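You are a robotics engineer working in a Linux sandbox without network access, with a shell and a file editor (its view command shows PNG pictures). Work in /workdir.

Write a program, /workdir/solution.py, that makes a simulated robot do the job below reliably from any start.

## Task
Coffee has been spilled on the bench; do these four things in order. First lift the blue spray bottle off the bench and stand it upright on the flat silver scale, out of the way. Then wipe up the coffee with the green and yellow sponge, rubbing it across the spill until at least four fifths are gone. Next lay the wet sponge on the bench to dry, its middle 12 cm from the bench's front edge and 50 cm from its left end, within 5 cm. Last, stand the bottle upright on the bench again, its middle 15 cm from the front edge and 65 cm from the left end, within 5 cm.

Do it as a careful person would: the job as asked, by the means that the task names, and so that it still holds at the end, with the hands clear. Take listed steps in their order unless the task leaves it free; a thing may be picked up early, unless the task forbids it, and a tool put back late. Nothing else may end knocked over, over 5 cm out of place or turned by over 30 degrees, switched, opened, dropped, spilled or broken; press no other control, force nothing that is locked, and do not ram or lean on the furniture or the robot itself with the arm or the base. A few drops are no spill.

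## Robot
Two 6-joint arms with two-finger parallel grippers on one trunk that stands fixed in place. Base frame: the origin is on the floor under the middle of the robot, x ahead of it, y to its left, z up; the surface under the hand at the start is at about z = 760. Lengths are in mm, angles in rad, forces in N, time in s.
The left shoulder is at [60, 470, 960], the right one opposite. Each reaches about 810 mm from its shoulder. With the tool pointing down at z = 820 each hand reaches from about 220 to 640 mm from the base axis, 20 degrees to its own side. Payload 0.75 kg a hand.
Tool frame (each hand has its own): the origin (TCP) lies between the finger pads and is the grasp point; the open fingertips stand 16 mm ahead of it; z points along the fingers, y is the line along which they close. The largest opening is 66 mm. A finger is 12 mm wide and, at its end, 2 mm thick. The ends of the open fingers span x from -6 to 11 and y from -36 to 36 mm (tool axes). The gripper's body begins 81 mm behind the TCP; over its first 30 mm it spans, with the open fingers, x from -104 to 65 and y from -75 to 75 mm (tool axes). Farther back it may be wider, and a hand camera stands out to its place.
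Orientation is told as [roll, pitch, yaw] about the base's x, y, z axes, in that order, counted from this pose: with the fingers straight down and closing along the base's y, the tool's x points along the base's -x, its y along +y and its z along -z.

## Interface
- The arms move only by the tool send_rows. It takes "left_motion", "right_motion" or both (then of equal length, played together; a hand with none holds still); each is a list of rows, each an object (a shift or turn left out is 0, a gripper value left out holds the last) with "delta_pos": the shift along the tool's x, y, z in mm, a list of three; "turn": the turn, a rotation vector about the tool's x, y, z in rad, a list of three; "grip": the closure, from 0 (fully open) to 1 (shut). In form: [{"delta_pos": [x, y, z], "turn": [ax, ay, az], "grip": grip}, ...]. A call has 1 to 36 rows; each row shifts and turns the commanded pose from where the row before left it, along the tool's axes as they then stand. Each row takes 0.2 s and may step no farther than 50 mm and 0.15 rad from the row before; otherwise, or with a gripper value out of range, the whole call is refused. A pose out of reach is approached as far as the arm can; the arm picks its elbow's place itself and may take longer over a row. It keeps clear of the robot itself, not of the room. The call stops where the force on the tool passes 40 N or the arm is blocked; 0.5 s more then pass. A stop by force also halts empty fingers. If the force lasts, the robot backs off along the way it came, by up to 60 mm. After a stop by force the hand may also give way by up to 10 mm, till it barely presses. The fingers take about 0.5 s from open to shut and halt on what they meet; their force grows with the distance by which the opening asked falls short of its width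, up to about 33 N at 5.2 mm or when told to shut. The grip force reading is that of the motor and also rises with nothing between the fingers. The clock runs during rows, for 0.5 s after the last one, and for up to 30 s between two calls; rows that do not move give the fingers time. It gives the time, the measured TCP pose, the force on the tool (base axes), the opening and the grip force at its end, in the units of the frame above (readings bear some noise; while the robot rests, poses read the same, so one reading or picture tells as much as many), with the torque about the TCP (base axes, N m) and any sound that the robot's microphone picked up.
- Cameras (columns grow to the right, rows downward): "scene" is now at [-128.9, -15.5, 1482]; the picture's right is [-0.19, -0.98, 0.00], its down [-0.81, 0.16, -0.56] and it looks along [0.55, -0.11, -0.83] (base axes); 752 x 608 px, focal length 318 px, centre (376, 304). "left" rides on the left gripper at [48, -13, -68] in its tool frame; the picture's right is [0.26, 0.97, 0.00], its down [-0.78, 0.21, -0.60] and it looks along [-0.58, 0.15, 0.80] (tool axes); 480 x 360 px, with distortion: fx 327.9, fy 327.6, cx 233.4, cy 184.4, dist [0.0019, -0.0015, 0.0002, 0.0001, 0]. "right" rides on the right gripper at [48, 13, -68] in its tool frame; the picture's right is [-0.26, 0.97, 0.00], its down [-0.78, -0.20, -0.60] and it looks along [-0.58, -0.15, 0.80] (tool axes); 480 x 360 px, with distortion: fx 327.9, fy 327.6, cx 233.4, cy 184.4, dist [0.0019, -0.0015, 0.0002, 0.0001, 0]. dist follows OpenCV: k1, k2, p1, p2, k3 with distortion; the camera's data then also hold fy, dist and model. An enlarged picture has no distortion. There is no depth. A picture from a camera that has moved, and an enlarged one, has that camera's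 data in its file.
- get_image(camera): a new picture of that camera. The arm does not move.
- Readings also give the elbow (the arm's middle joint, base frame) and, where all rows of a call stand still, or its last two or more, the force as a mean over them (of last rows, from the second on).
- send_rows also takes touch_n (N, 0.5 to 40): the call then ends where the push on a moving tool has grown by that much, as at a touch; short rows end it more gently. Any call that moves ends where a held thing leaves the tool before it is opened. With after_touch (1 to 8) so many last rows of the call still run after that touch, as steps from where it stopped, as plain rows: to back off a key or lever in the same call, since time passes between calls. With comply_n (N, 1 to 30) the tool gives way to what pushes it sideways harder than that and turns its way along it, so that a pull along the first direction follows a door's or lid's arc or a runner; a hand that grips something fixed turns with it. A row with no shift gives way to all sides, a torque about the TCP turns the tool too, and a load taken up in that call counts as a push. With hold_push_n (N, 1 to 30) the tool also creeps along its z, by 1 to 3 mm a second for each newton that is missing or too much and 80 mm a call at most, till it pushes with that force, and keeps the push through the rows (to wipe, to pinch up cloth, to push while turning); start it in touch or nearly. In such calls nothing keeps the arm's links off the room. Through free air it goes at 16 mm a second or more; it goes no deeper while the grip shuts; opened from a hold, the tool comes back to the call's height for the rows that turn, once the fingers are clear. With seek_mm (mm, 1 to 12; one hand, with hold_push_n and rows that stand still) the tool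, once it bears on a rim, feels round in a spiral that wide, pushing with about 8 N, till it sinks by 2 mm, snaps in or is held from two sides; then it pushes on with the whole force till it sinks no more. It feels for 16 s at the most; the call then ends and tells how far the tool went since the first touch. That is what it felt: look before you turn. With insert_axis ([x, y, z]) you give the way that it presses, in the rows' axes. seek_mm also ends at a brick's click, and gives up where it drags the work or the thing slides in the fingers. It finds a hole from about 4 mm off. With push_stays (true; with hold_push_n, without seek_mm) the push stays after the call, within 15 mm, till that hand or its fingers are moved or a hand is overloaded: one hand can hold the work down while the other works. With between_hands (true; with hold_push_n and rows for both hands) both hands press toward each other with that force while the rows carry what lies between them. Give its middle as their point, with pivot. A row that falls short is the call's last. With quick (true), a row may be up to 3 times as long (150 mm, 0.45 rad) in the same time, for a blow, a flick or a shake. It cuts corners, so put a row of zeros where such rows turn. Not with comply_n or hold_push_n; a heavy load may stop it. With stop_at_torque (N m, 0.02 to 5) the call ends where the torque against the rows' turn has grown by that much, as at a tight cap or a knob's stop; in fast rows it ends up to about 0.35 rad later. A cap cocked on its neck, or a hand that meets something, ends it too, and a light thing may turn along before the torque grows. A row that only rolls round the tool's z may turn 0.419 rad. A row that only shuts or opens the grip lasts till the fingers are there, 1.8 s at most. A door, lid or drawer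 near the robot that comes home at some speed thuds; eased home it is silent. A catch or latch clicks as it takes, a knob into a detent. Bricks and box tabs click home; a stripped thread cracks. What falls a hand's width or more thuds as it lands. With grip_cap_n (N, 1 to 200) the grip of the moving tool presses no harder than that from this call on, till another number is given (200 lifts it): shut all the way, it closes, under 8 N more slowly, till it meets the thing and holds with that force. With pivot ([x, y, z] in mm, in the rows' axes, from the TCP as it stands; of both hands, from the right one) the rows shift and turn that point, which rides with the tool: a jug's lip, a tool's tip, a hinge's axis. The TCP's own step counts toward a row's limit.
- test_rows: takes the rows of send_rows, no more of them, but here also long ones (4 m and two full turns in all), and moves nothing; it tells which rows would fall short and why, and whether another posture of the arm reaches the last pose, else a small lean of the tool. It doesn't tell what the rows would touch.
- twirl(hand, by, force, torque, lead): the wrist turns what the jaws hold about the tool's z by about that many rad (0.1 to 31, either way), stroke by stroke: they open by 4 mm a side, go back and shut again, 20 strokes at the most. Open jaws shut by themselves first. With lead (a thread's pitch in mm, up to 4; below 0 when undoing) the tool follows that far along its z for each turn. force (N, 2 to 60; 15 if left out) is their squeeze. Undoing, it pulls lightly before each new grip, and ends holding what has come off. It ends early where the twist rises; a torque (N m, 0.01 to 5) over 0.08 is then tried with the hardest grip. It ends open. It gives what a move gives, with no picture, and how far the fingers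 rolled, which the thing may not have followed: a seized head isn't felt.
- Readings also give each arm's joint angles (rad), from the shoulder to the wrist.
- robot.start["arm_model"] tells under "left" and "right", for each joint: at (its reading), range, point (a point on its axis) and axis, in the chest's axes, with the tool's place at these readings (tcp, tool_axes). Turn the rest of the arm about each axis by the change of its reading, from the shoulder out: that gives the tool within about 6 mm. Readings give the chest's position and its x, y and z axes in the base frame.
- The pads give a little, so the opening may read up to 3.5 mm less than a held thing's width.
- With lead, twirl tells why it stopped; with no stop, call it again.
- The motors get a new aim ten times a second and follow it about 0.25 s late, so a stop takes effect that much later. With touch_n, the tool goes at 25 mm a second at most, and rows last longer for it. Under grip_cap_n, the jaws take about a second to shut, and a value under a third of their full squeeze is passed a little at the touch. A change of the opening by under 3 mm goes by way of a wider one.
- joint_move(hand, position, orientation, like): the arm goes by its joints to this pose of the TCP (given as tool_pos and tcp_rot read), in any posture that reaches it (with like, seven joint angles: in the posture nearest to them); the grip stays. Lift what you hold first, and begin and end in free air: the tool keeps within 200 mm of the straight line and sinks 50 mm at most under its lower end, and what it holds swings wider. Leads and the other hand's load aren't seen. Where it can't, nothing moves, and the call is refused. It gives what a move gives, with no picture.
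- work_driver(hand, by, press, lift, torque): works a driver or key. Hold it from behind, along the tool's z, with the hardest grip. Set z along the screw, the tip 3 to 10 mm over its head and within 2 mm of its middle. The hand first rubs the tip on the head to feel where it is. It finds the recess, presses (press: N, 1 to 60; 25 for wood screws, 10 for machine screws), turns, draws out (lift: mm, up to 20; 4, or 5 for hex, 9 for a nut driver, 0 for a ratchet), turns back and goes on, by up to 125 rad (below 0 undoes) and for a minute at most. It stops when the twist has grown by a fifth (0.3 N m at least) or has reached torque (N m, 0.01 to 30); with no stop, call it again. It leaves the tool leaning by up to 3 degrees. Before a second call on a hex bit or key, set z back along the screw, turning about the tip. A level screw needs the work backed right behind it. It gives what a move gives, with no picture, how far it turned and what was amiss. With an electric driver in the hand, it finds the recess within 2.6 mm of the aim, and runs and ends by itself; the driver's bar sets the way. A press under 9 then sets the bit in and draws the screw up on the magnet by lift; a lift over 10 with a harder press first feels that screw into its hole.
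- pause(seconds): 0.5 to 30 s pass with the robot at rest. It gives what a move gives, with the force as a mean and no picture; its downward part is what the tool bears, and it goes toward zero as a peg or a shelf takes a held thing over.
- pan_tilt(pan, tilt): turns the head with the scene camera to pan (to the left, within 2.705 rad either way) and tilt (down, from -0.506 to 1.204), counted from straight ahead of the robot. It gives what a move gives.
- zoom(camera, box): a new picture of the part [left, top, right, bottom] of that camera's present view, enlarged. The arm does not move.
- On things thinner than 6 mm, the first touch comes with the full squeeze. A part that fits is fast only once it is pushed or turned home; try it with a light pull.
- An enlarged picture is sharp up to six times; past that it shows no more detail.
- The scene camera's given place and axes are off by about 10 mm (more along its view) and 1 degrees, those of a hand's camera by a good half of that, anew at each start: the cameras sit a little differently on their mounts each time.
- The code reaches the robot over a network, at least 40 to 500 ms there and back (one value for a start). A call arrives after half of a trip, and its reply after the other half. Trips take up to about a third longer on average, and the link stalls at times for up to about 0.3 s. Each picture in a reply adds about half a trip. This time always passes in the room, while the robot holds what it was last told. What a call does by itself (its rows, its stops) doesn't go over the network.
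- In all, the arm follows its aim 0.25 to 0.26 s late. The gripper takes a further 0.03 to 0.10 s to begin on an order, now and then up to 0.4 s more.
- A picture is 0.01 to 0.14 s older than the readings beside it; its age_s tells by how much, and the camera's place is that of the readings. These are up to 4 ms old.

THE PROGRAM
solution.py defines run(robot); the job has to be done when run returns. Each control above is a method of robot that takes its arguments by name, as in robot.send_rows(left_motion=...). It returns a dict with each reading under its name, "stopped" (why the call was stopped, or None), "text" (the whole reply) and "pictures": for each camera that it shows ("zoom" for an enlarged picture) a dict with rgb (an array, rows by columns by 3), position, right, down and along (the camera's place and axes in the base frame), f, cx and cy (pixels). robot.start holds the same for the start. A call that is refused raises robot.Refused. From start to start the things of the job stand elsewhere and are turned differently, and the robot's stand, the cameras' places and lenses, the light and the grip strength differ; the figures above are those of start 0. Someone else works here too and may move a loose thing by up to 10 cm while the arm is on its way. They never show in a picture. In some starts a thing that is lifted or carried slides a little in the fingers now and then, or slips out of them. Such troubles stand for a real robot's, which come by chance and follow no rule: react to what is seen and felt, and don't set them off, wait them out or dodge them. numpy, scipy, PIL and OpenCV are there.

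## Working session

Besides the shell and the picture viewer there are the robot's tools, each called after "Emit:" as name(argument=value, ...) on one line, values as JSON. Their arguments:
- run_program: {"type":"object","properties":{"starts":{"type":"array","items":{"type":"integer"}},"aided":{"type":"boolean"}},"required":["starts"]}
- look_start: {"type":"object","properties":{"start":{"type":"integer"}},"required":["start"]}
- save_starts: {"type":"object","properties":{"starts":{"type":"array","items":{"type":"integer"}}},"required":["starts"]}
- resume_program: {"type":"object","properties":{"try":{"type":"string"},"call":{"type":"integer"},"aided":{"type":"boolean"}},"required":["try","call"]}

Start 0 reads:
clock: 0.0
left_tool_pos: [281.4, 70.6, 1063.4]
left_tcp_rot: [0.011, 0.005, -0.002]
left_wrist_force: [1.7, 1.0, 0.1]
left_wrist_torque: [-0.01, 0.02, 0.02]
left_opening: 65.9
left_finger_force: 0.0
left_joint angles: [1.065, 0.363, 0.0, 1.061, 0.0, 1.73, 1.063]
left_elbow: [139.1, 328.0, 1219.0]
right_tool_pos: [364.3, -206.4, 1051.3]
right_tcp_rot: [-0.007, 0.006, 0.0]
right_wrist_force: [-0.8, 0.7, 0.1]
right_wrist_torque: [0.01, 0.01, -0.03]
right_opening: 65.9
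right_finger_force: 0.0
right_joint angles: [0.714, 0.154, 0.0, 1.405, 0.0, 1.593, 0.712]
right_elbow: [138.9, -402.1, 1246.9]
chest position: [-0.0, 0.0, 960.1]
chest axes: [[1.0, -0.0002, 0.0], [0.0002, 1.0, 0.0], [0.0, 0.0, 1.0]]
head pan, tilt: [-0.195, 0.976]
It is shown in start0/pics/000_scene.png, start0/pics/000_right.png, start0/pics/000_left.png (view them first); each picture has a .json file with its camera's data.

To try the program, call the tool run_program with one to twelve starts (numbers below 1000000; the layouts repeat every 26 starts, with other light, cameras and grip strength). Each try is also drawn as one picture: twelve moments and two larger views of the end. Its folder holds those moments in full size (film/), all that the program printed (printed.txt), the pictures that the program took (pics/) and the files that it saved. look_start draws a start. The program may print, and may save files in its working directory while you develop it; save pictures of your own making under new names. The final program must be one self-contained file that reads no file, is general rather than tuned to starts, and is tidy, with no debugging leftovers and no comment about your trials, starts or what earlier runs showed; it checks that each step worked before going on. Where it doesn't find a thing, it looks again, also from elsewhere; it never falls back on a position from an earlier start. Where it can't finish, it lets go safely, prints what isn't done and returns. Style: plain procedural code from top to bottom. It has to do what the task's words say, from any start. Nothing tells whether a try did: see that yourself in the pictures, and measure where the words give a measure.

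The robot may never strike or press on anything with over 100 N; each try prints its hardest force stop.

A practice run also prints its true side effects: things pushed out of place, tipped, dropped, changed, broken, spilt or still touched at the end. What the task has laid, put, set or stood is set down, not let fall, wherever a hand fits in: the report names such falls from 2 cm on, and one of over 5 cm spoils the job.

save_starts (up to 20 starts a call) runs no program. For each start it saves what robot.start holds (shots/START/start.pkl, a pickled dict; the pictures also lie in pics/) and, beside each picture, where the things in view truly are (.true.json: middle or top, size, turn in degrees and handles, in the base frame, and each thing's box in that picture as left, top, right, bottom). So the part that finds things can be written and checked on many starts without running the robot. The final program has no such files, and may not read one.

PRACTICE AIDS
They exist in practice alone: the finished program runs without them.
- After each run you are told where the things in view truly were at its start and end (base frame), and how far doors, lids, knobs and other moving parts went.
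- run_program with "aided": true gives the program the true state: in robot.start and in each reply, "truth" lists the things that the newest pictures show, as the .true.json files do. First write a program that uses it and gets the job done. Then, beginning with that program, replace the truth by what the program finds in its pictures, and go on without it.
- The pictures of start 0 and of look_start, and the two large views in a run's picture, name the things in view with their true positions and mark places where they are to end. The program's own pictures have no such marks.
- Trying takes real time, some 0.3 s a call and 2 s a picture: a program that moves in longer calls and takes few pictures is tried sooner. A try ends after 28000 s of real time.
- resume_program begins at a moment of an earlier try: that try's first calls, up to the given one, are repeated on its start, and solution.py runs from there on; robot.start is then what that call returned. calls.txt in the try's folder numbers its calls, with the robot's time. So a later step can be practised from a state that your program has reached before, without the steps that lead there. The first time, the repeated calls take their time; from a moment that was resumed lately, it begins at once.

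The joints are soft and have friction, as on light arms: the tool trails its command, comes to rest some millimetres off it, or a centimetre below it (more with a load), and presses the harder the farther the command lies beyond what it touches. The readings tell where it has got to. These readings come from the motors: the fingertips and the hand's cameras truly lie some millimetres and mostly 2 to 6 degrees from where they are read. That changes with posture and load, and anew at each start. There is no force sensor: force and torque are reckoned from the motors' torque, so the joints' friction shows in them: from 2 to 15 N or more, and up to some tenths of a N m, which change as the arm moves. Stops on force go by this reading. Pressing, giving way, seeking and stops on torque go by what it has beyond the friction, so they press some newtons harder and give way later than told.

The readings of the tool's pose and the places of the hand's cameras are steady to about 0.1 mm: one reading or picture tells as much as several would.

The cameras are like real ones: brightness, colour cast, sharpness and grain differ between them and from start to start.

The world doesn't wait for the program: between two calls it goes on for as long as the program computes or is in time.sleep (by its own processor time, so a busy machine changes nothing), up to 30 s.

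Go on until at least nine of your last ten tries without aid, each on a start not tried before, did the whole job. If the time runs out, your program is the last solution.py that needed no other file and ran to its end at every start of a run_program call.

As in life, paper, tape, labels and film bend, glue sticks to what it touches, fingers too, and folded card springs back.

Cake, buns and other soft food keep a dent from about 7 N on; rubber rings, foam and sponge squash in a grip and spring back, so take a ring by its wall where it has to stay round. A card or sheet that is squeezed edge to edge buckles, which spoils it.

```bash
cd /workdir; ls -laR . | head -50; cat start0/pics/*.json; nproc; free -g; python3 -c "import cv2, scipy, numpy; print(cv2.__version__, scipy.__version__, numpy.__version__)"
```

```text
.:
total 16
drwxr-xr-x  4 agent agent 4096 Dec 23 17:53 .
drwxr-xr-x 22 root  root  4096 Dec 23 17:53 ..
drwxr-xr-x  2 agent agent 4096 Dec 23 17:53 pics
drwxr-xr-x  3 agent agent 4096 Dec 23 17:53 start0

./pics:
total 8
drwxr-xr-x 2 agent agent 4096 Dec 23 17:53 .
drwxr-xr-x 4 agent agent 4096 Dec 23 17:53 ..

./start0:
total 12
drwxr-xr-x 3 agent agent 4096 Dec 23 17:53 .
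drwxr-xr-x 4 agent agent 4096 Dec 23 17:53 ..
drwxr-xr-x 2 agent agent 4096 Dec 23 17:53 pics

./start0/pics:
total 1104
drwxr-xr-x 2 agent agent   4096 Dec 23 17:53 .
drwxr-xr-x 3 agent agent   4096 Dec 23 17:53 ..
-rw-r--r-- 1 agent agent    273 Jan  1  1970 000_left.json
-rw-r--r-- 1 agent agent 254329 Jan  1  1970 000_left.png
-rw-r--r-- 1 agent agent    277 Jan  1  1970 000_right.json
-rw-r--r-- 1 agent agent 235494 Jan  1  1970 000_right.png
-rw-r--r-- 1 agent agent    198 Jan  1  1970 000_scene.json
-rw-r--r-- 1 agent agent 611045 Jan  1  1970 000_scene.png
{"position": [233.9, 57.1, 1131.7], "right": [-0.2538, 0.9672, 0.0117], "down": [0.7789, 0.1972, 0.5953], "along": [0.5735, 0.1603, -0.8035], "f": 327.9, "cx": 233.4, "cy": 184.4, "fy": 327.6, "dist": [0.0019, -0.0015, 0.0002, 0.0001, 0], "model": "radial", "age_s": 0.018}{"position": [317.9, -193.6, 1120.0], "right": [0.2557, 0.9668, -0.0075], "down": [0.7793, -0.2015, 0.5934], "along": [0.5722, -0.1575, -0.8049], "f": 327.9, "cx": 233.4, "cy": 184.4, "fy": 327.6, "dist": [0.0019, -0.0015, 0.0002, 0.0001, 0], "model": "radial", "age_s": 0.021}{"position": [-128.9, -15.5, 1482.0], "right": [-0.1948, -0.9808, 0.0], "down": [-0.8124, 0.1613, -0.5603], "along": [0.5495, -0.1091, -0.8283], "f": 317.8, "cx": 376.0, "cy": 304.0, "age_s": 0.027}2
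               total        used        free      shared  buff/cache   available
Mem:               3           0           3           0           0           3
Swap:              0           0           0
4.12.0 1.16.1 2.3.5
```

View /workdir/start0/pics/000_scene.png

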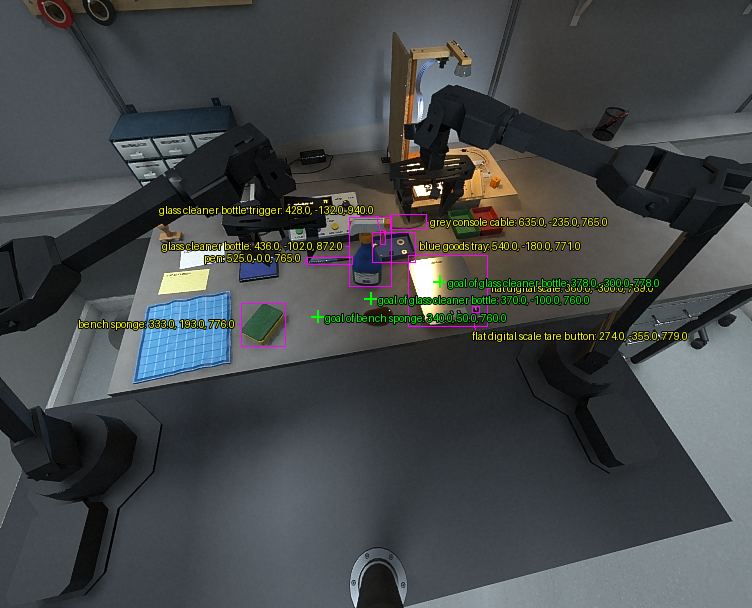

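View /workdir/start0/pics/000_right.png

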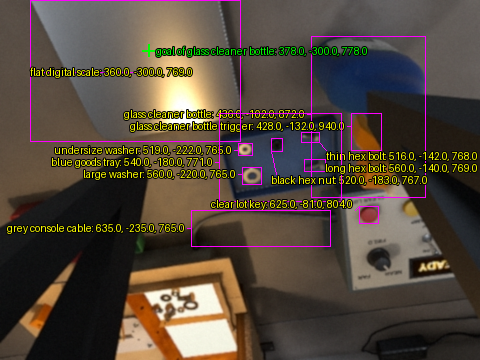

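View /workdir/start0/pics/000_left.png

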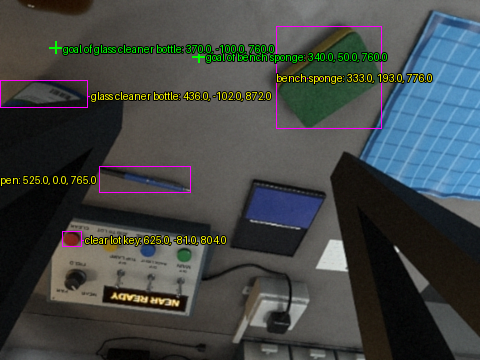

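Emit:
save_starts(starts=[0,1,2,3,4,5,6,7,8,9,10,11,12,13,14,15,16,17,18,19])

```text
shots/0: start.pkl, pics/000_scene.true.json, pics/000_right.true.json, pics/000_left.true.json
shots/1: start.pkl, pics/000_scene.true.json, pics/000_right.true.json, pics/000_left.true.json
shots/2: start.pkl, pics/000_scene.true.json, pics/000_right.true.json, pics/000_left.true.json
shots/3: start.pkl, pics/000_scene.true.json, pics/000_right.true.json, pics/000_left.true.json
shots/4: start.pkl, pics/000_scene.true.json, pics/000_right.true.json, pics/000_left.true.json
shots/5: start.pkl, pics/000_scene.true.json, pics/000_right.true.json, pics/000_left.true.json
shots/6: start.pkl, pics/000_scene.true.json, pics/000_right.true.json, pics/000_left.true.json
shots/7: start.pkl, pics/000_scene.true.json, pics/000_right.true.json, pics/000_left.true.json
shots/8: start.pkl, pics/000_scene.true.json, pics/000_right.true.json, pics/000_left.true.json
shots/9: start.pkl, pics/000_scene.true.json, pics/000_right.true.json, pics/000_left.true.json
shots/10: start.pkl, pics/000_scene.true.json, pics/000_right.true.json, pics/000_left.true.json
shots/11: start.pkl, pics/000_scene.true.json, pics/000_right.true.json, pics/000_left.true.json
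shots/12: start.pkl, pics/000_scene.true.json, pics/000_right.true.json, pics/000_left.true.json
shots/13: start.pkl, pics/000_scene.true.json, pics/000_right.true.json, pics/000_left.true.json
shots/14: start.pkl, pics/000_scene.true.json, pics/000_right.true.json, pics/000_left.true.json
shots/15: start.pkl, pics/000_scene.true.json, pics/000_right.true.json, pics/000_left.true.json
shots/16: start.pkl, pics/000_scene.true.json, pics/000_right.true.json, pics/000_left.true.json
shots/17: start.pkl, pics/000_scene.true.json, pics/000_right.true.json, pics/000_left.true.json
shots/18: start.pkl, pics/000_scene.true.json, pics/000_right.true.json, pics/000_left.true.json
shots/19: start.pkl, pics/000_scene.true.json, pics/000_right.true.json, pics/000_left.true.json
```

Emit:
look_start(start=1)

```text
clock: 0.0
left_tool_pos: [338.0, 105.6, 1018.2]
left_tcp_rot: [0.01, 0.009, -0.002]
left_wrist_force: [-0.6, 0.9, -0.5]
left_wrist_torque: [-0.01, -0.04, 0.0]
left_opening: 66.0
left_finger_force: 0.1
left_joint angles: [0.918, 0.358, 0.0, 1.22, 0.002, 1.578, 0.916]
left_elbow: [158.2, 342.1, 1220.0]
right_tool_pos: [332.3, -254.1, 1071.9]
right_tcp_rot: [-0.007, 0.009, 0.0]
right_wrist_force: [0.4, -0.6, 0.5]
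right_wrist_torque: [-0.03, 0.0, 0.02]
right_opening: 66.0
right_finger_force: 0.0
right_joint angles: [0.67, -0.033, 0.0, 1.571, 0.0, 1.614, 0.668]
right_elbow: [98.8, -439.0, 1261.9]
chest position: [0.1, 0.1, 960.0]
chest axes: [[1.0, -0.0002, 0.0], [0.0002, 1.0, 0.0], [0.0, 0.0, 1.0]]
head pan, tilt: [-0.33, 0.714]
pictures: runs/002_start1/pics/000_scene.png, runs/002_start1/pics/000_right.png, runs/002_start1/pics/000_left.png
```

```bash
cd /workdir; ls shots/0 shots/0/pics; cat shots/0/pics/000_scene.true.json; python3 -c "
import pickle,pprint
d=pickle.load(open('shots/0/start.pkl','rb'))
for k,v in d.items():
    if k=='pictures':
        for c,p in v.items(): print(c,{a:(b if a!='rgb' else b.shape) for a,b in p.items()})
    else: print(k,':',v)
"
```

```text
shots/0:
pics
start.pkl

shots/0/pics:
000_left.json
000_left.png
000_left.true.json
000_right.json
000_right.png
000_right.true.json
000_scene.json
000_scene.png
000_scene.true.json
{"time_s": 0.0, "things": [{"name": "glass cleaner bottle", "centre": [436.0, -102.0, 872.0], "size": [99.0, 52.0, 225.0], "yaw": 76.0, "tilt": 0, "foot_top_z": [760.0, 985.0], "box": [349, 217, 391, 286]}, {"name": "flat digital scale pan", "top": [378.0, -300.0, 778.0], "size": [146.0, 140.0], "yaw": -90.0}, {"name": "bench sponge", "centre": [333.0, 193.0, 776.0], "corners": [[387.0, 190.0, 777.0], [315.0, 244.0, 789.0], [279.0, 196.0, 777.0], [351.0, 142.0, 763.0]], "top_z": 792.0, "box": [241, 303, 285, 346]}, {"name": "bench front", "top": [410.0, -450.0, 760.0], "size": [1000.0, 200.0], "yaw": -90.0}, {"name": "glass cleaner bottle trigger", "centre": [428.0, -132.0, 940.0], "handles": [[427.0, -139.0, 935.0]], "moves": "turns", "axis": [0.97, -0.25, 0.0], "pivot": [429.0, -128.0, 963.0], "now": -0.0, "shut_open": [0.0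, 20.0], "box": [380, 230, 385, 244]}, {"name": "flat digital scale", "centre": [360.0, -300.0, 769.0], "size": [170.0, 220.0, 18.0], "yaw": -90.0, "tilt": 0, "foot_top_z": [760.0, 778.0], "box": [408, 255, 487, 326]}, {"name": "flat digital scale tare button", "centre": [274.0, -355.0, 779.0], "handles": [[274.0, -355.0, 781.0]], "moves": "slides", "axis": [0.0, 0.0, -1.0], "now": -0.0, "shut_open": [0.0, 2.0], "box": [472, 306, 479, 312]}, {"name": "black hex nut", "centre": [520.0, -183.0, 767.0], "size": [15.0, 13.0, 6.0], "yaw": -70.0, "tilt": 0, "foot_top_z": [764.0, 770.0]}, {"name": "undersize washer", "centre": [519.0, -222.0, 765.0], "size": [16.0, 16.0, 2.0], "yaw": -90.0, "tilt": 0, "foot_top_z": [764.0, 766.0]}, {"name": "thin hex bolt", "centre": [516.0, -142.0, 768.0], "size": [12.0, 10.0, 20.0], "yaw": -12.0, "tilt": 98, "foot_top_z": [762.0, 774.0]}, {"name": "blue goods tray", "centre": [540.0, -180.0, 771.0], "size": [140.0, 90.0, 22.0], "yaw": -90.0, "tilt": 0, "foot_top_z": [760.0, 782.0], "box": [372, 232, 415, 262]}, {"name": "large washer", "centre": [560.0, -220.0, 765.0], "size": [24.0, 24.0, 2.0], "yaw": -90.0, "tilt": 0, "foot_top_z": [764.0, 766.0]}, {"name": "long hex bolt", "centre": [560.0, -140.0, 769.0], "size": [15.0, 13.0, 25.0], "yaw": 10.0, "tilt": 98, "foot_top_z": [761.0, 778.0]}, {"name": "clear lot key", "centre": [625.0, -81.0, 804.0], "handles": [[624.0, -81.0, 809.0]], "moves": "slides", "axis": [0.28, 0.0, -0.96], "now": -0.0, "shut_open": [0.0, 4.0]}, {"name": "pen", "centre": [525.0, 0.0, 765.0], "size": [142.0, 12.0, 10.0], "yaw": -94.0, "tilt": 0, "foot_top_z": [760.0, 770.0], "box": [307, 257, 352, 264]}, {"name": "grey console cable", "centre": [635.0, -235.0, 765.0], "corners": [[663.0, -325.0, 772.0], [650.0, -124.0,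 774.0], [650.0, -124.0, 774.0], [636.0, -318.0, 767.0]], "top_z": 774.0, "box": [390, 214, 426, 229]}]}stopped : None
text : clock: 0.0
left_tool_pos: [281.4, 70.6, 1063.4]
left_tcp_rot: [0.011, 0.005, -0.002]
left_wrist_force: [1.7, 1.0, 0.1]
left_wrist_torque: [-0.01, 0.02, 0.02]
left_opening: 65.9
left_finger_force: 0.0
left_joint angles: [1.065, 0.363, 0.0, 1.061, 0.0, 1.73, 1.063]
left_elbow: [139.1, 328.0, 1219.0]
right_tool_pos: [364.3, -206.4, 1051.3]
right_tcp_rot: [-0.007, 0.006, 0.0]
right_wrist_force: [-0.8, 0.7, 0.1]
right_wrist_torque: [0.01, 0.01, -0.03]
right_opening: 65.9
right_finger_force: 0.0
right_joint angles: [0.714, 0.154, 0.0, 1.405, 0.0, 1.593, 0.712]
right_elbow: [138.9, -402.1, 1246.9]
chest position: [-0.0, 0.0, 960.1]
chest axes: [[1.0, -0.0002, 0.0], [0.0002, 1.0, 0.0], [0.0, 0.0, 1.0]]
head pan, tilt: [-0.195, 0.976]
clock : 0.0
left_tool_pos : [281.4, 70.6, 1063.4]
left_tcp_rot : [0.011, 0.005, -0.002]
left_wrist_force : [1.7, 1.0, 0.1]
left_wrist_torque : [-0.01, 0.02, 0.02]
left_opening : 65.9
left_finger_force : 0.0
left_joint angles : [1.065, 0.363, 0.0, 1.061, 0.0, 1.73, 1.063]
left_elbow : [139.1, 328.0, 1219.0]
right_tool_pos : [364.3, -206.4, 1051.3]
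right_tcp_rot : [-0.007, 0.006, 0.0]
right_wrist_force : [-0.8, 0.7, 0.1]
right_wrist_torque : [0.01, 0.01, -0.03]
right_opening : 65.9
right_finger_force : 0.0
right_joint angles : [0.714, 0.154, 0.0, 1.405, 0.0, 1.593, 0.712]
right_elbow : [138.9, -402.1, 1246.9]
chest position : [-0.0, 0.0, 960.1]
chest axes : [[1.0, -0.0002, 0.0], [0.0002, 1.0, 0.0], [0.0, 0.0, 1.0]]
head pan, tilt : [-0.195, 0.976]
scene {'position': array([-128.9,  -15.5, 1482. ]), 'right': array([-0.1948, -0.9808,  0.    ]), 'down': array([-0.8124,  0.1613, -0.5603]), 'along': array([ 0.5495, -0.1091, -0.8283]), 'f': 317.8, 'cx': 376.0, 'cy': 304.0, 'age_s': 0.027, 'rgb': (608, 752, 3)}
right {'position': array([ 317.9, -193.6, 1120. ]), 'right': array([ 0.2557,  0.9668, -0.0075]), 'down': array([ 0.7793, -0.2015,  0.5934]), 'along': array([ 0.5722, -0.1575, -0.8049]), 'f': 327.9, 'cx': 233.4, 'cy': 184.4, 'fy': 327.6, 'dist': array([ 0.0019, -0.0015,  0.0002,  0.0001,  0.    ]), 'model': 'radial', 'age_s': 0.021, 'rgb': (360, 480, 3)}
left {'position': array([ 233.9,   57.1, 1131.7]), 'right': array([-0.2538,  0.9672,  0.0117]), 'down': array([0.7789, 0.1972, 0.5953]), 'along': array([ 0.5735,  0.1603, -0.8035]), 'f': 327.9, 'cx': 233.4, 'cy': 184.4, 'fy': 327.6, 'dist': array([ 0.0019, -0.0015,  0.0002,  0.0001,  0.    ]), 'model': 'radial', 'age_s': 0.018, 'rgb': (360, 480, 3)}
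arm_model : {'left': {'at': [1.06465, 0.36285, 0.0, 1.06133, -0.00017, 1.7291, 1.06256], 'range': [[-3.05433, 3.05433], [-1.81514, 1.22173], [0.0, 0.0], [0.03491, 3.10669], [-3.05433, 3.05433], [-1.8326, 2.19911], [-3.05433, 3.05433]], 'point': [[60.0, 470.0, -48.1], [60.0, 470.0, 0.0], [60.0, 470.0, 0.0], [138.6, 328.2, 259.3], [234.6, 155.1, 288.5], [282.5, 68.6, 303.1], [281.9, 69.7, 198.4]], 'axis': [[0.0, 0.0, -1.0], [0.8746, 0.4849, 0.0], [0.0, 0.0, 0.0], [0.8746, 0.4849, 0.0], [-0.4797, 0.8652, -0.1461], [0.8746, 0.4849, 0.0002], [0.0055, -0.0104, 0.9999]], 'slides': [False, False, False, False, False, False, False], 'tcp': [281.5, 70.7, 103.4], 'tool_axes': [[-1.0, 0.0012, 0.0047], [0.0013, 0.9999, 0.0104], [-0.0047, 0.0104, -0.9999]]}, 'right': {'at': [0.71436, 0.15272, 0.0, 1.40516, -0.0007, 1.59331, 0.71244], 'range': [[-3.05433, 3.05433], [-1.81514, 1.22173], [0.0, 0.0], [0.03491, 3.10669], [-3.05433, 3.05433], [-1.8326, 2.19911], [-3.05433, 3.05433]], 'point': [[60.0, -470.0, -48.0], [60.0, -470.0, 0.0], [60.0, -470.0, 0.0], [139.0, -401.5, 287.4], [290.1, -270.5, 290.0], [365.6, -205.0, 291.3], [364.9, -205.7, 186.6]], 'axis': [[0.0, 0.0, 1.0], [-0.6551, 0.7555, 0.0], [0.0, 0.0, 0.0], [-0.6551, 0.7555, 0.0], [0.7555, 0.6551, 0.0128], [-0.6551, 0.7555, -0.0007], [-0.0069, -0.0069, -1.0]], 'slides': [False, False, False, False, False, False, False], 'tcp': [364.3, -206.4, 91.6], 'tool_axes': [[-1.0, -0.001, 0.0061], [-0.0011, 1.0, -0.0069], [-0.0061, -0.0069, -1.0]]}}
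```

View /workdir/runs/002_start1/pics/000_scene.png

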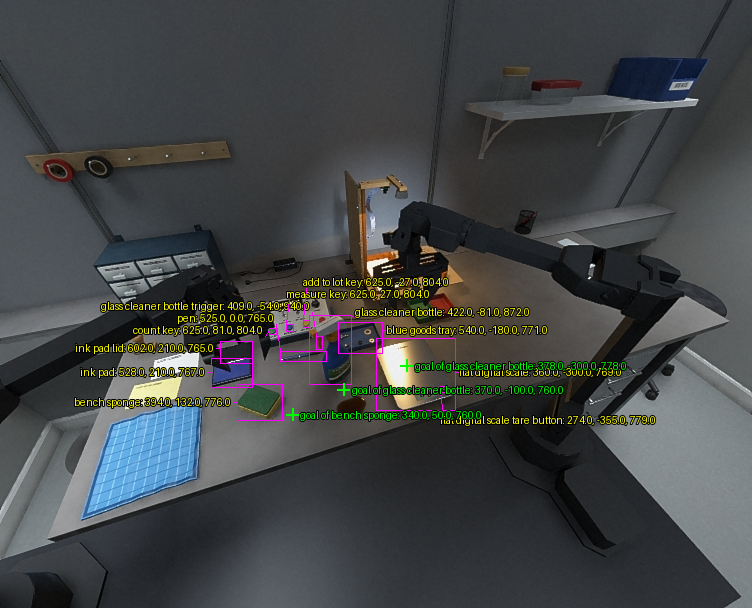

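Emit:
save_starts(starts=[20,21,22,23,24,25])

```text
shots/20: start.pkl, pics/000_scene.true.json, pics/000_right.true.json, pics/000_left.true.json
shots/21: start.pkl, pics/000_scene.true.json, pics/000_right.true.json, pics/000_left.true.json
shots/22: start.pkl, pics/000_scene.true.json, pics/000_right.true.json, pics/000_left.true.json
shots/23: start.pkl, pics/000_scene.true.json, pics/000_right.true.json, pics/000_left.true.json
shots/24: start.pkl, pics/000_scene.true.json, pics/000_right.true.json, pics/000_left.true.json
shots/25: start.pkl, pics/000_scene.true.json, pics/000_right.true.json, pics/000_left.true.json
```

```bash
cd /workdir; cat > tab.py <<'E'
import json,pickle,numpy as np
for s in range(26):
    d=pickle.load(open(f'shots/{s}/start.pkl','rb'))
    T={}
    for c in ('scene','left','right'):
        for t in json.load(open(f'shots/{s}/pics/000_{c}.true.json'))['things']: T.setdefault(t['name'],t)
    b=T.get('glass cleaner bottle',{}); sp=T.get('bench sponge',{}); sc=T.get('flat digital scale',{}); bf=T.get('bench front',{})
    c=np.array(sp.get('corners',[[0,0,0]]*4))
    e=c[1]-c[0]
    print(s,'B',b.get('centre'),b.get('yaw'),b.get('size'),'S',sp.get('centre'),round(np.degrees(np.arctan2(e[1],e[0]))),round(np.linalg.norm(e[:2])),round(np.linalg.norm((c[2]-c[1])[:2])),'Sc',sc.get('centre'),sc.get('yaw'),'BF',bf.get('top'),bf.get('yaw'),d['pictures']['scene']['position'],d['pictures']['scene']['f'],d['head pan, tilt'],d['chest position'])
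names=set()
for s in range(26):
    for c in ('scene','left','right'):
        for t in json.load(open(f'shots/{s}/pics/000_{c}.true.json'))['things']:
            if t['name'] not in names:
                names.add(t['name']); print(s,{k:v for k,v in t.items() if k in('name','centre','top','size','yaw','foot_top_z')})
E
python3 tab.py
```

```text
0 B [436.0, -102.0, 872.0] 76.0 [99.0, 52.0, 225.0] S [333.0, 193.0, 776.0] 143 90 60 Sc [360.0, -300.0, 769.0] -90.0 BF [410.0, -450.0, 760.0] -90.0 [-128.9  -15.5 1482. ] 317.8 [-0.195, 0.976] [-0.0, 0.0, 960.1]
1 B [422.0, -81.0, 872.0] -65.0 [99.0, 52.0, 225.0] S [394.0, 132.0, 776.0] 142 61 89 Sc [360.0, -300.0, 769.0] -90.0 BF [410.0, -450.0, 760.0] -90.0 [-116.3  -31.1 1505.1] 295.9 [-0.33, 0.714] [0.1, 0.1, 960.0]
2 B [440.0, 117.0, 872.0] -71.0 [99.0, 52.0, 225.0] S [348.0, 229.0, 776.0] 89 60 89 Sc [360.0, -100.0, 769.0] -90.0 BF [410.0, -250.0, 760.0] -90.0 [-1.1160e+02 -7.0000e-01  1.5043e+03] 317.6 [-0.007, 0.723] [0.1, 0.0, 960.1]
3 B [403.0, 18.0, 872.0] -83.0 [99.0, 52.0, 225.0] S [374.0, 219.0, 776.0] 147 89 60 Sc [360.0, -200.0, 769.0] -90.0 BF [410.0, -350.0, 760.0] -90.0 [-126.9  -22.7 1486.1] 300.4 [-0.276, 0.925] [0.1, 0.1, 959.9]
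4 B [424.0, -16.0, 872.0] -170.0 [99.0, 52.0, 225.0] S [409.0, 288.0, 776.0] 114 60 89 Sc [360.0, -200.0, 769.0] -90.0 BF [410.0, -350.0, 760.0] -90.0 [-1.2010e+02  1.2000e+00  1.4908e+03] 340.2 [0.014, 0.869] [-0.2, -0.0, 960.0]
5 B [420.0, -1.0, 872.0] -56.0 [99.0, 52.0, 225.0] S [384.0, 271.0, 776.0] 154 60 89 Sc [360.0, -200.0, 769.0] -90.0 BF [410.0, -350.0, 760.0] -90.0 [-123.4    9.2 1487.3] 367.6 [0.11, 0.911] [0.1, -0.2, 960.1]
6 B [416.0, -99.0, 872.0] -68.0 [99.0, 52.0, 225.0] S [373.0, 217.0, 776.0] 136 60 91 Sc [360.0, -300.0, 769.0] -90.0 BF [410.0, -450.0, 760.0] -90.0 [-115.7  -15.6 1499.4] 368.8 [-0.169, 0.775] [0.1, 0.3, 960.0]
7 B [429.0, -122.0, 872.0] 9.0 [99.0, 52.0, 225.0] S [369.0, 91.0, 776.0] 121 61 90 Sc [360.0, -300.0, 769.0] -90.0 BF [410.0, -450.0, 760.0] -90.0 [-119.1  -31.9 1500.9] 341.5 [-0.349, 0.757] [-0.1, -0.2, 960.0]
8 B [417.0, -135.0, 872.0] -65.0 [99.0, 52.0, 225.0] S [340.0, 191.0, 776.0] 91 89 60 Sc [360.0, -300.0, 769.0] -90.0 BF [410.0, -450.0, 760.0] -90.0 [-133.9  -16.3 1477.2] 281.8 [-0.22, 1.038] [0.0, -0.1, 959.9]
9 B [425.0, -37.0, 872.0] -4.0 [99.0, 52.0, 225.0] S [422.0, 88.0, 776.0] 130 90 60 Sc [360.0, -200.0, 769.0] -90.0 BF [410.0, -350.0, 760.0] -90.0 [-126.9   16.4 1484.4] 289.4 [0.202, 0.946] [-0.0, -0.0, 959.9]
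10 B [479.0, 15.0, 872.0] -6.0 [99.0, 52.0, 225.0] S [493.0, 204.0, 776.0] 127 60 90 Sc [410.0, -150.0, 769.0] -90.0 BF [460.0, -300.0, 760.0] -90.0 [-123.    23.8 1491.5] 294.6 [0.276, 0.862] [-0.1, 0.0, 959.9]
11 B [425.0, -11.0, 872.0] -72.0 [99.0, 52.0, 225.0] S [410.0, 218.0, 776.0] 101 60 90 Sc [360.0, -200.0, 769.0] -90.0 BF [410.0, -350.0, 760.0] -90.0 [-123.9   11.6 1486.9] 321.6 [0.138, 0.915] [0.1, 0.2, 960.1]
12 B [408.0, -126.0, 872.0] 93.0 [99.0, 52.0, 225.0] S [398.0, 77.0, 776.0] 112 61 90 Sc [360.0, -300.0, 769.0] -90.0 BF [410.0, -450.0, 760.0] -90.0 [-113.   -19.7 1505.7] 297.7 [-0.208, 0.707] [0.1, 0.0, 960.1]
13 B [434.0, 36.0, 872.0] -68.0 [99.0, 52.0, 225.0] S [363.0, 206.0, 776.0] 134 59 91 Sc [360.0, -150.0, 769.0] -90.0 BF [410.0, -300.0, 760.0] -90.0 [-118.2   28.5 1500.4] 287.6 [0.311, 0.763] [0.2, 0.1, 960.0]
14 B [412.0, -82.0, 872.0] -91.0 [99.0, 52.0, 225.0] S [353.0, 99.0, 776.0] 101 60 91 Sc [360.0, -250.0, 769.0] -90.0 BF [410.0, -400.0, 760.0] -90.0 [-135.3  -35.9 1482.6] 293.3 [-0.464, 0.967] [0.1, 0.1, 959.9]
15 B [480.0, 25.0, 872.0] 80.0 [99.0, 52.0, 225.0] S [485.0, 213.0, 776.0] 135 90 60 Sc [410.0, -150.0, 769.0] -90.0 BF [460.0, -300.0, 760.0] -90.0 [-128.4   14.5 1482.3] 382.3 [0.182, 0.97] [-0.1, -0.2, 959.9]
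16 B [434.0, -38.0, 872.0] -88.0 [99.0, 52.0, 225.0] S [337.0, 187.0, 776.0] 162 60 90 Sc [360.0, -200.0, 769.0] -90.0 BF [410.0, -350.0, 760.0] -90.0 [-129.5    2.2 1479.7] 363.2 [0.028, 1.004] [0.0, 0.1, 960.0]
17 B [404.0, -118.0, 872.0] -83.0 [99.0, 52.0, 225.0] S [317.0, 144.0, 776.0] 95 59 89 Sc [360.0, -300.0, 769.0] -90.0 BF [410.0, -450.0, 760.0] -90.0 [-129.8   -2.6 1479.5] 312.6 [-0.035, 1.007] [0.2, -0.1, 960.1]
18 B [494.0, 76.0, 872.0] -96.0 [99.0, 52.0, 225.0] S [505.0, 197.0, 776.0] 94 90 60 Sc [410.0, -150.0, 769.0] -90.0 BF [460.0, -300.0, 760.0] -90.0 [-125.6  -14.6 1485.4] 341.0 [-0.178, 0.934] [-0.1, 0.0, 960.1]
19 B [477.0, 2.0, 872.0] 24.0 [99.0, 52.0, 225.0] S [378.0, 202.0, 776.0] 130 60 90 Sc [410.0, -150.0, 769.0] -90.0 BF [460.0, -300.0, 760.0] -90.0 [-122.3  -21.1 1491.4] 305.9 [-0.244, 0.862] [0.0, 0.0, 960.2]
20 B [412.0, -26.0, 872.0] 83.0 [99.0, 52.0, 225.0] S [403.0, 132.0, 776.0] 116 60 89 Sc [360.0, -200.0, 769.0] -90.0 BF [410.0, -350.0, 760.0] -90.0 [-133.1    7.9 1476.6] 330.2 [0.106, 1.045] [-0.0, -0.1, 960.1]
21 B [410.0, 6.0, 872.0] 76.0 [99.0, 52.0, 225.0] S [403.0, 188.0, 776.0] 106 59 90 Sc [360.0, -200.0, 769.0] -90.0 BF [410.0, -350.0, 760.0] -90.0 [-1.2240e+02 -1.0000e-01  1.4878e+03] 337.8 [-0.002, 0.906] [-0.1, -0.1, 960.2]
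22 B [420.0, -80.0, 872.0] -66.0 [99.0, 52.0, 225.0] S [374.0, 141.0, 776.0] 100 89 60 Sc [360.0, -250.0, 769.0] -90.0 BF [410.0, -400.0, 760.0] -90.0 [-134.   -23.7 1479. ] 333.5 [-0.314, 1.014] [-0.2, 0.1, 960.1]
23 B [430.0, -7.0, 872.0] -58.0 [99.0, 52.0, 225.0] S [383.0, 290.0, 776.0] 109 90 60 Sc [360.0, -200.0, 769.0] -90.0 BF [410.0, -350.0, 760.0] -90.0 [-129.8   -2.5 1479.6] 356.0 [-0.033, 1.007] [0.0, -0.0, 960.1]
24 B [411.0, -5.0, 872.0] -89.0 [99.0, 52.0, 225.0] S [322.0, 187.0, 776.0] 146 60 89 Sc [360.0, -200.0, 769.0] -90.0 BF [410.0, -350.0, 760.0] -90.0 [-134.4   -6.7 1475.3] 297.7 [-0.093, 1.063] [0.3, -0.1, 960.3]
25 B [443.0, 30.0, 872.0] 83.0 [99.0, 52.0, 225.0] S [349.0, 166.0, 776.0] 108 60 90 Sc [360.0, -150.0, 769.0] -90.0 BF [410.0, -300.0, 760.0] -90.0 [-125.    -4.5 1484.9] 322.9 [-0.056, 0.941] [0.1, 0.1, 959.8]
0 {'name': 'glass cleaner bottle', 'centre': [436.0, -102.0, 872.0], 'size': [99.0, 52.0, 225.0], 'yaw': 76.0, 'foot_top_z': [760.0, 985.0]}
0 {'name': 'flat digital scale pan', 'top': [378.0, -300.0, 778.0], 'size': [146.0, 140.0], 'yaw': -90.0}
0 {'name': 'bench sponge', 'centre': [333.0, 193.0, 776.0]}
0 {'name': 'bench front', 'top': [410.0, -450.0, 760.0], 'size': [1000.0, 200.0], 'yaw': -90.0}
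0 {'name': 'glass cleaner bottle trigger', 'centre': [428.0, -132.0, 940.0]}
0 {'name': 'flat digital scale', 'centre': [360.0, -300.0, 769.0], 'size': [170.0, 220.0, 18.0], 'yaw': -90.0, 'foot_top_z': [760.0, 778.0]}
0 {'name': 'flat digital scale tare button', 'centre': [274.0, -355.0, 779.0]}
0 {'name': 'black hex nut', 'centre': [520.0, -183.0, 767.0], 'size': [15.0, 13.0, 6.0], 'yaw': -70.0, 'foot_top_z': [764.0, 770.0]}
0 {'name': 'undersize washer', 'centre': [519.0, -222.0, 765.0], 'size': [16.0, 16.0, 2.0], 'yaw': -90.0, 'foot_top_z': [764.0, 766.0]}
0 {'name': 'thin hex bolt', 'centre': [516.0, -142.0, 768.0], 'size': [12.0, 10.0, 20.0], 'yaw': -12.0, 'foot_top_z': [762.0, 774.0]}
0 {'name': 'blue goods tray', 'centre': [540.0, -180.0, 771.0], 'size': [140.0, 90.0, 22.0], 'yaw': -90.0, 'foot_top_z': [760.0, 782.0]}
0 {'name': 'large washer', 'centre': [560.0, -220.0, 765.0], 'size': [24.0, 24.0, 2.0], 'yaw': -90.0, 'foot_top_z': [764.0, 766.0]}
0 {'name': 'long hex bolt', 'centre': [560.0, -140.0, 769.0], 'size': [15.0, 13.0, 25.0], 'yaw': 10.0, 'foot_top_z': [761.0, 778.0]}
0 {'name': 'clear lot key', 'centre': [625.0, -81.0, 804.0]}
0 {'name': 'pen', 'centre': [525.0, 0.0, 765.0], 'size': [142.0, 12.0, 10.0], 'yaw': -94.0, 'foot_top_z': [760.0, 770.0]}
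0 {'name': 'grey console cable', 'centre': [635.0, -235.0, 765.0]}
1 {'name': 'ink pad', 'centre': [528.0, 210.0, 767.0], 'size': [110.0, 70.0, 14.0], 'yaw': -90.0, 'foot_top_z': [760.0, 774.0]}
1 {'name': 'count key', 'centre': [625.0, 81.0, 804.0]}
1 {'name': 'measure key', 'centre': [625.0, 27.0, 804.0]}
1 {'name': 'add to lot key', 'centre': [625.0, -27.0, 804.0]}
1 {'name': 'ink pad lid', 'centre': [602.0, 210.0, 765.0]}
8 {'name': 'blue dust cloth', 'centre': [350.0, 389.0, 764.0]}
12 {'name': 'green pass tray', 'centre': [594.0, -435.0, 774.0], 'size': [74.0, 104.0, 28.0], 'yaw': -90.0, 'foot_top_z': [760.0, 788.0]}
12 {'name': 'hex nut', 'centre': [702.0, -361.0, 823.0], 'size': [15.0, 13.0, 6.0], 'yaw': -78.0, 'foot_top_z': [820.0, 826.0]}
12 {'name': 'red reject tray', 'centre': [594.0, -512.0, 774.0], 'size': [74.0, 104.0, 28.0], 'yaw': -90.0, 'foot_top_z': [760.0, 788.0]}
12 {'name': 'small washer', 'centre': [715.0, -381.0, 821.0], 'size': [18.0, 18.0, 2.0], 'yaw': -90.0, 'foot_top_z': [820.0, 822.0]}
15 {'name': 'main switch', 'centre': [725.0, 234.0, 832.0]}
15 {'name': 'back light switch', 'centre': [725.0, 188.0, 832.0]}
22 {'name': 'top lamp switch', 'centre': [675.0, 42.0, 832.0]}
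```

```bash
cd /workdir; cat > mont.py <<'E'
import pickle,numpy as np,cv2,sys
ims=[]
for s in range(26):
    d=pickle.load(open(f'shots/{s}/start.pkl','rb'))
    ims.append(d['pictures']['scene']['rgb'])
for k in range(0,24,6):
    m=np.vstack([np.hstack(ims[k:k+3]),np.hstack(ims[k+3:k+6])])
    cv2.imwrite(f'pics/m{k}.png',m[:,:,::-1])
E
python3 mont.py
```

```text
(no output)
```

View /workdir/pics/m0.png

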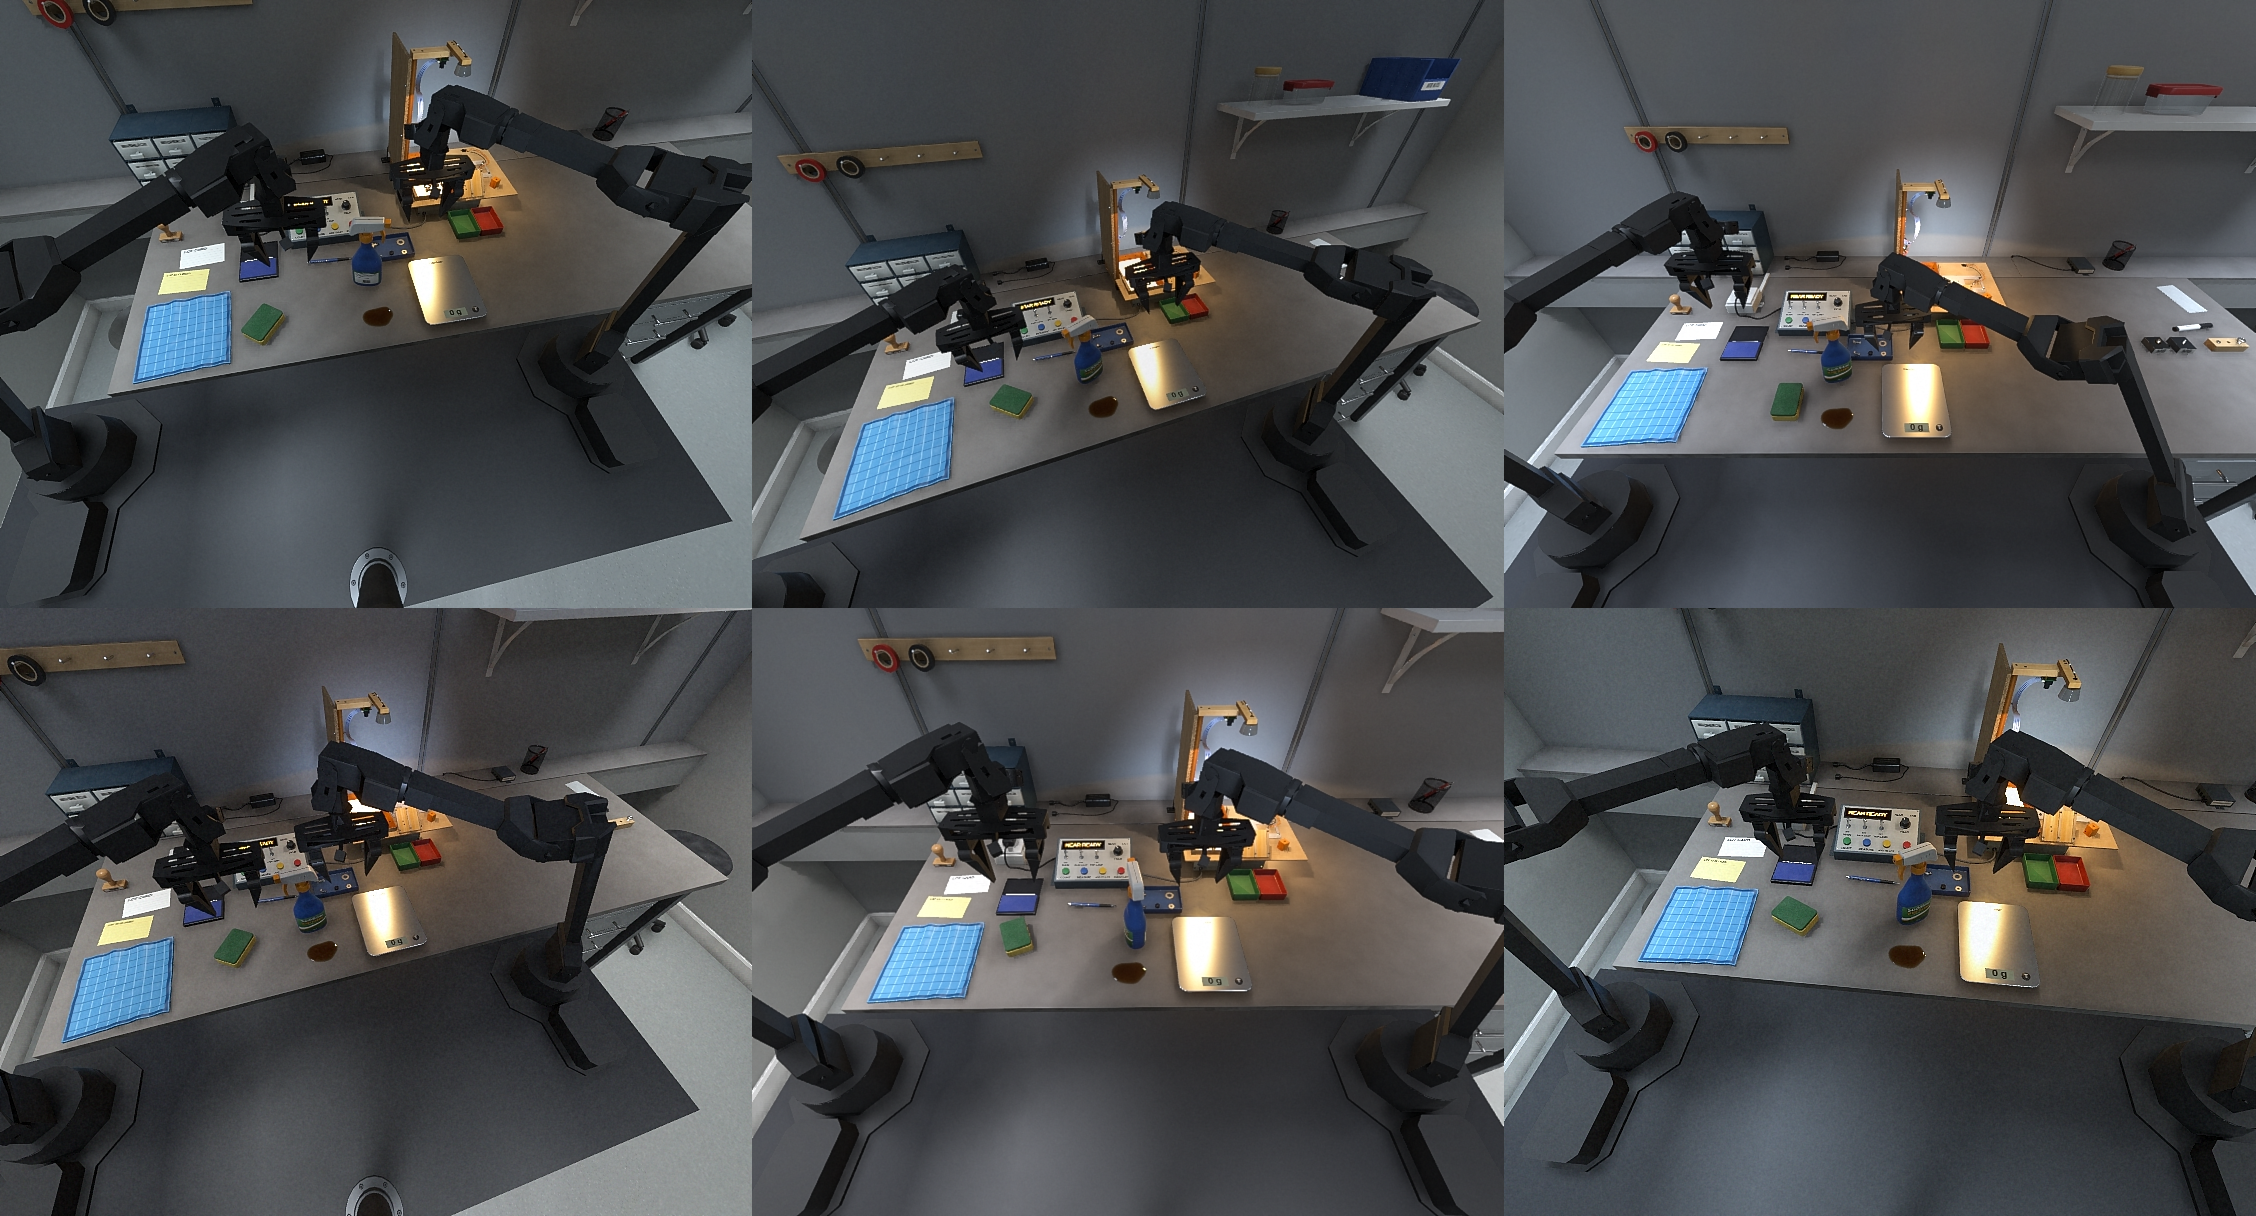

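```bash
cd /workdir; cat > solution.py <<'E'
import numpy as np, cv2, pickle
from scipy.spatial.transform import Rotation as Rot
def proj(p,X):
    d=np.asarray(X,float)-p['position']
    return np.array([p['cx']+p['f']*(d@p['right'])/(d@p['along']),p['cy']+p['f']*(d@p['down'])/(d@p['along'])])
def run(robot):
    s=robot.start
    print(s.keys())
    T={t['name']:t for t in s['truth']} if isinstance(s['truth'],list) else s['truth']
    print(T.keys())
    p=s['pictures']['scene']
    out={}
    for n,h in (('glass cleaner bottle',50),('bench sponge',40)):
        u=proj(p,T[n]['centre'])
        r=robot.zoom(camera='scene',box=[int(u[0]-h),int(u[1]-h),int(u[0]+h),int(u[1]+h)])
        z=r['pictures']['zoom']; print({k:(v if k!='rgb' else v.shape) for k,v in z.items()})
        print(r['text'])
        out[n]=z
    def show(r,h='right'):
        print(r['clock'],r[h+'_tool_pos'],r[h+'_tcp_rot'],r[h+'_wrist_force'],r[h+'_opening'],r['stopped'],list(r['pictures']))
    r=robot.send_rows(right_motion=[{}]*2); print(r['text']); show(r)
    for i in range(3):
        r=robot.send_rows(right_motion=[{}]*2); show(r)
    r=robot.send_rows(right_motion=[{'delta_pos':[20,0,0]}]*3); show(r)
    r=robot.send_rows(right_motion=[{}]*2); show(r)
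    r=robot.send_rows(right_motion=[{'delta_pos':[0,-20,0]}]*3); show(r)
    r=robot.send_rows(right_motion=[{'delta_pos':[0,0,20]}]*3); show(r)
    r=robot.send_rows(right_motion=[{'delta_pos':[0,0,-20]}]*3); show(r)
    r=robot.send_rows(right_motion=[{'delta_pos':[0,0,-2]}]); show(r)
    r=robot.send_rows(right_motion=[{'delta_pos':[0,0,-2]}]); show(r)
    r=robot.send_rows(right_motion=[{'delta_pos':[0,0,-2]}]); show(r)
    r=robot.send_rows(right_motion=[{'delta_pos':[0,2,0]}]); show(r)
    r=robot.send_rows(right_motion=[{'delta_pos':[0,2,0]}]); show(r)
    r=robot.send_rows(right_motion=[{'delta_pos':[0,2,0]}]); show(r)
    r=robot.test_rows(right_motion=[{'delta_pos':[-100,400,0]}]); print(r)
    r=robot.pause(seconds=0.5); print(r['text'])
    r=robot.pan_tilt(pan=0,tilt=1.0); print(r['text']); show(r)
    pickle.dump(out,open('out.pkl','wb'))
E
```

```text
(no output)
```

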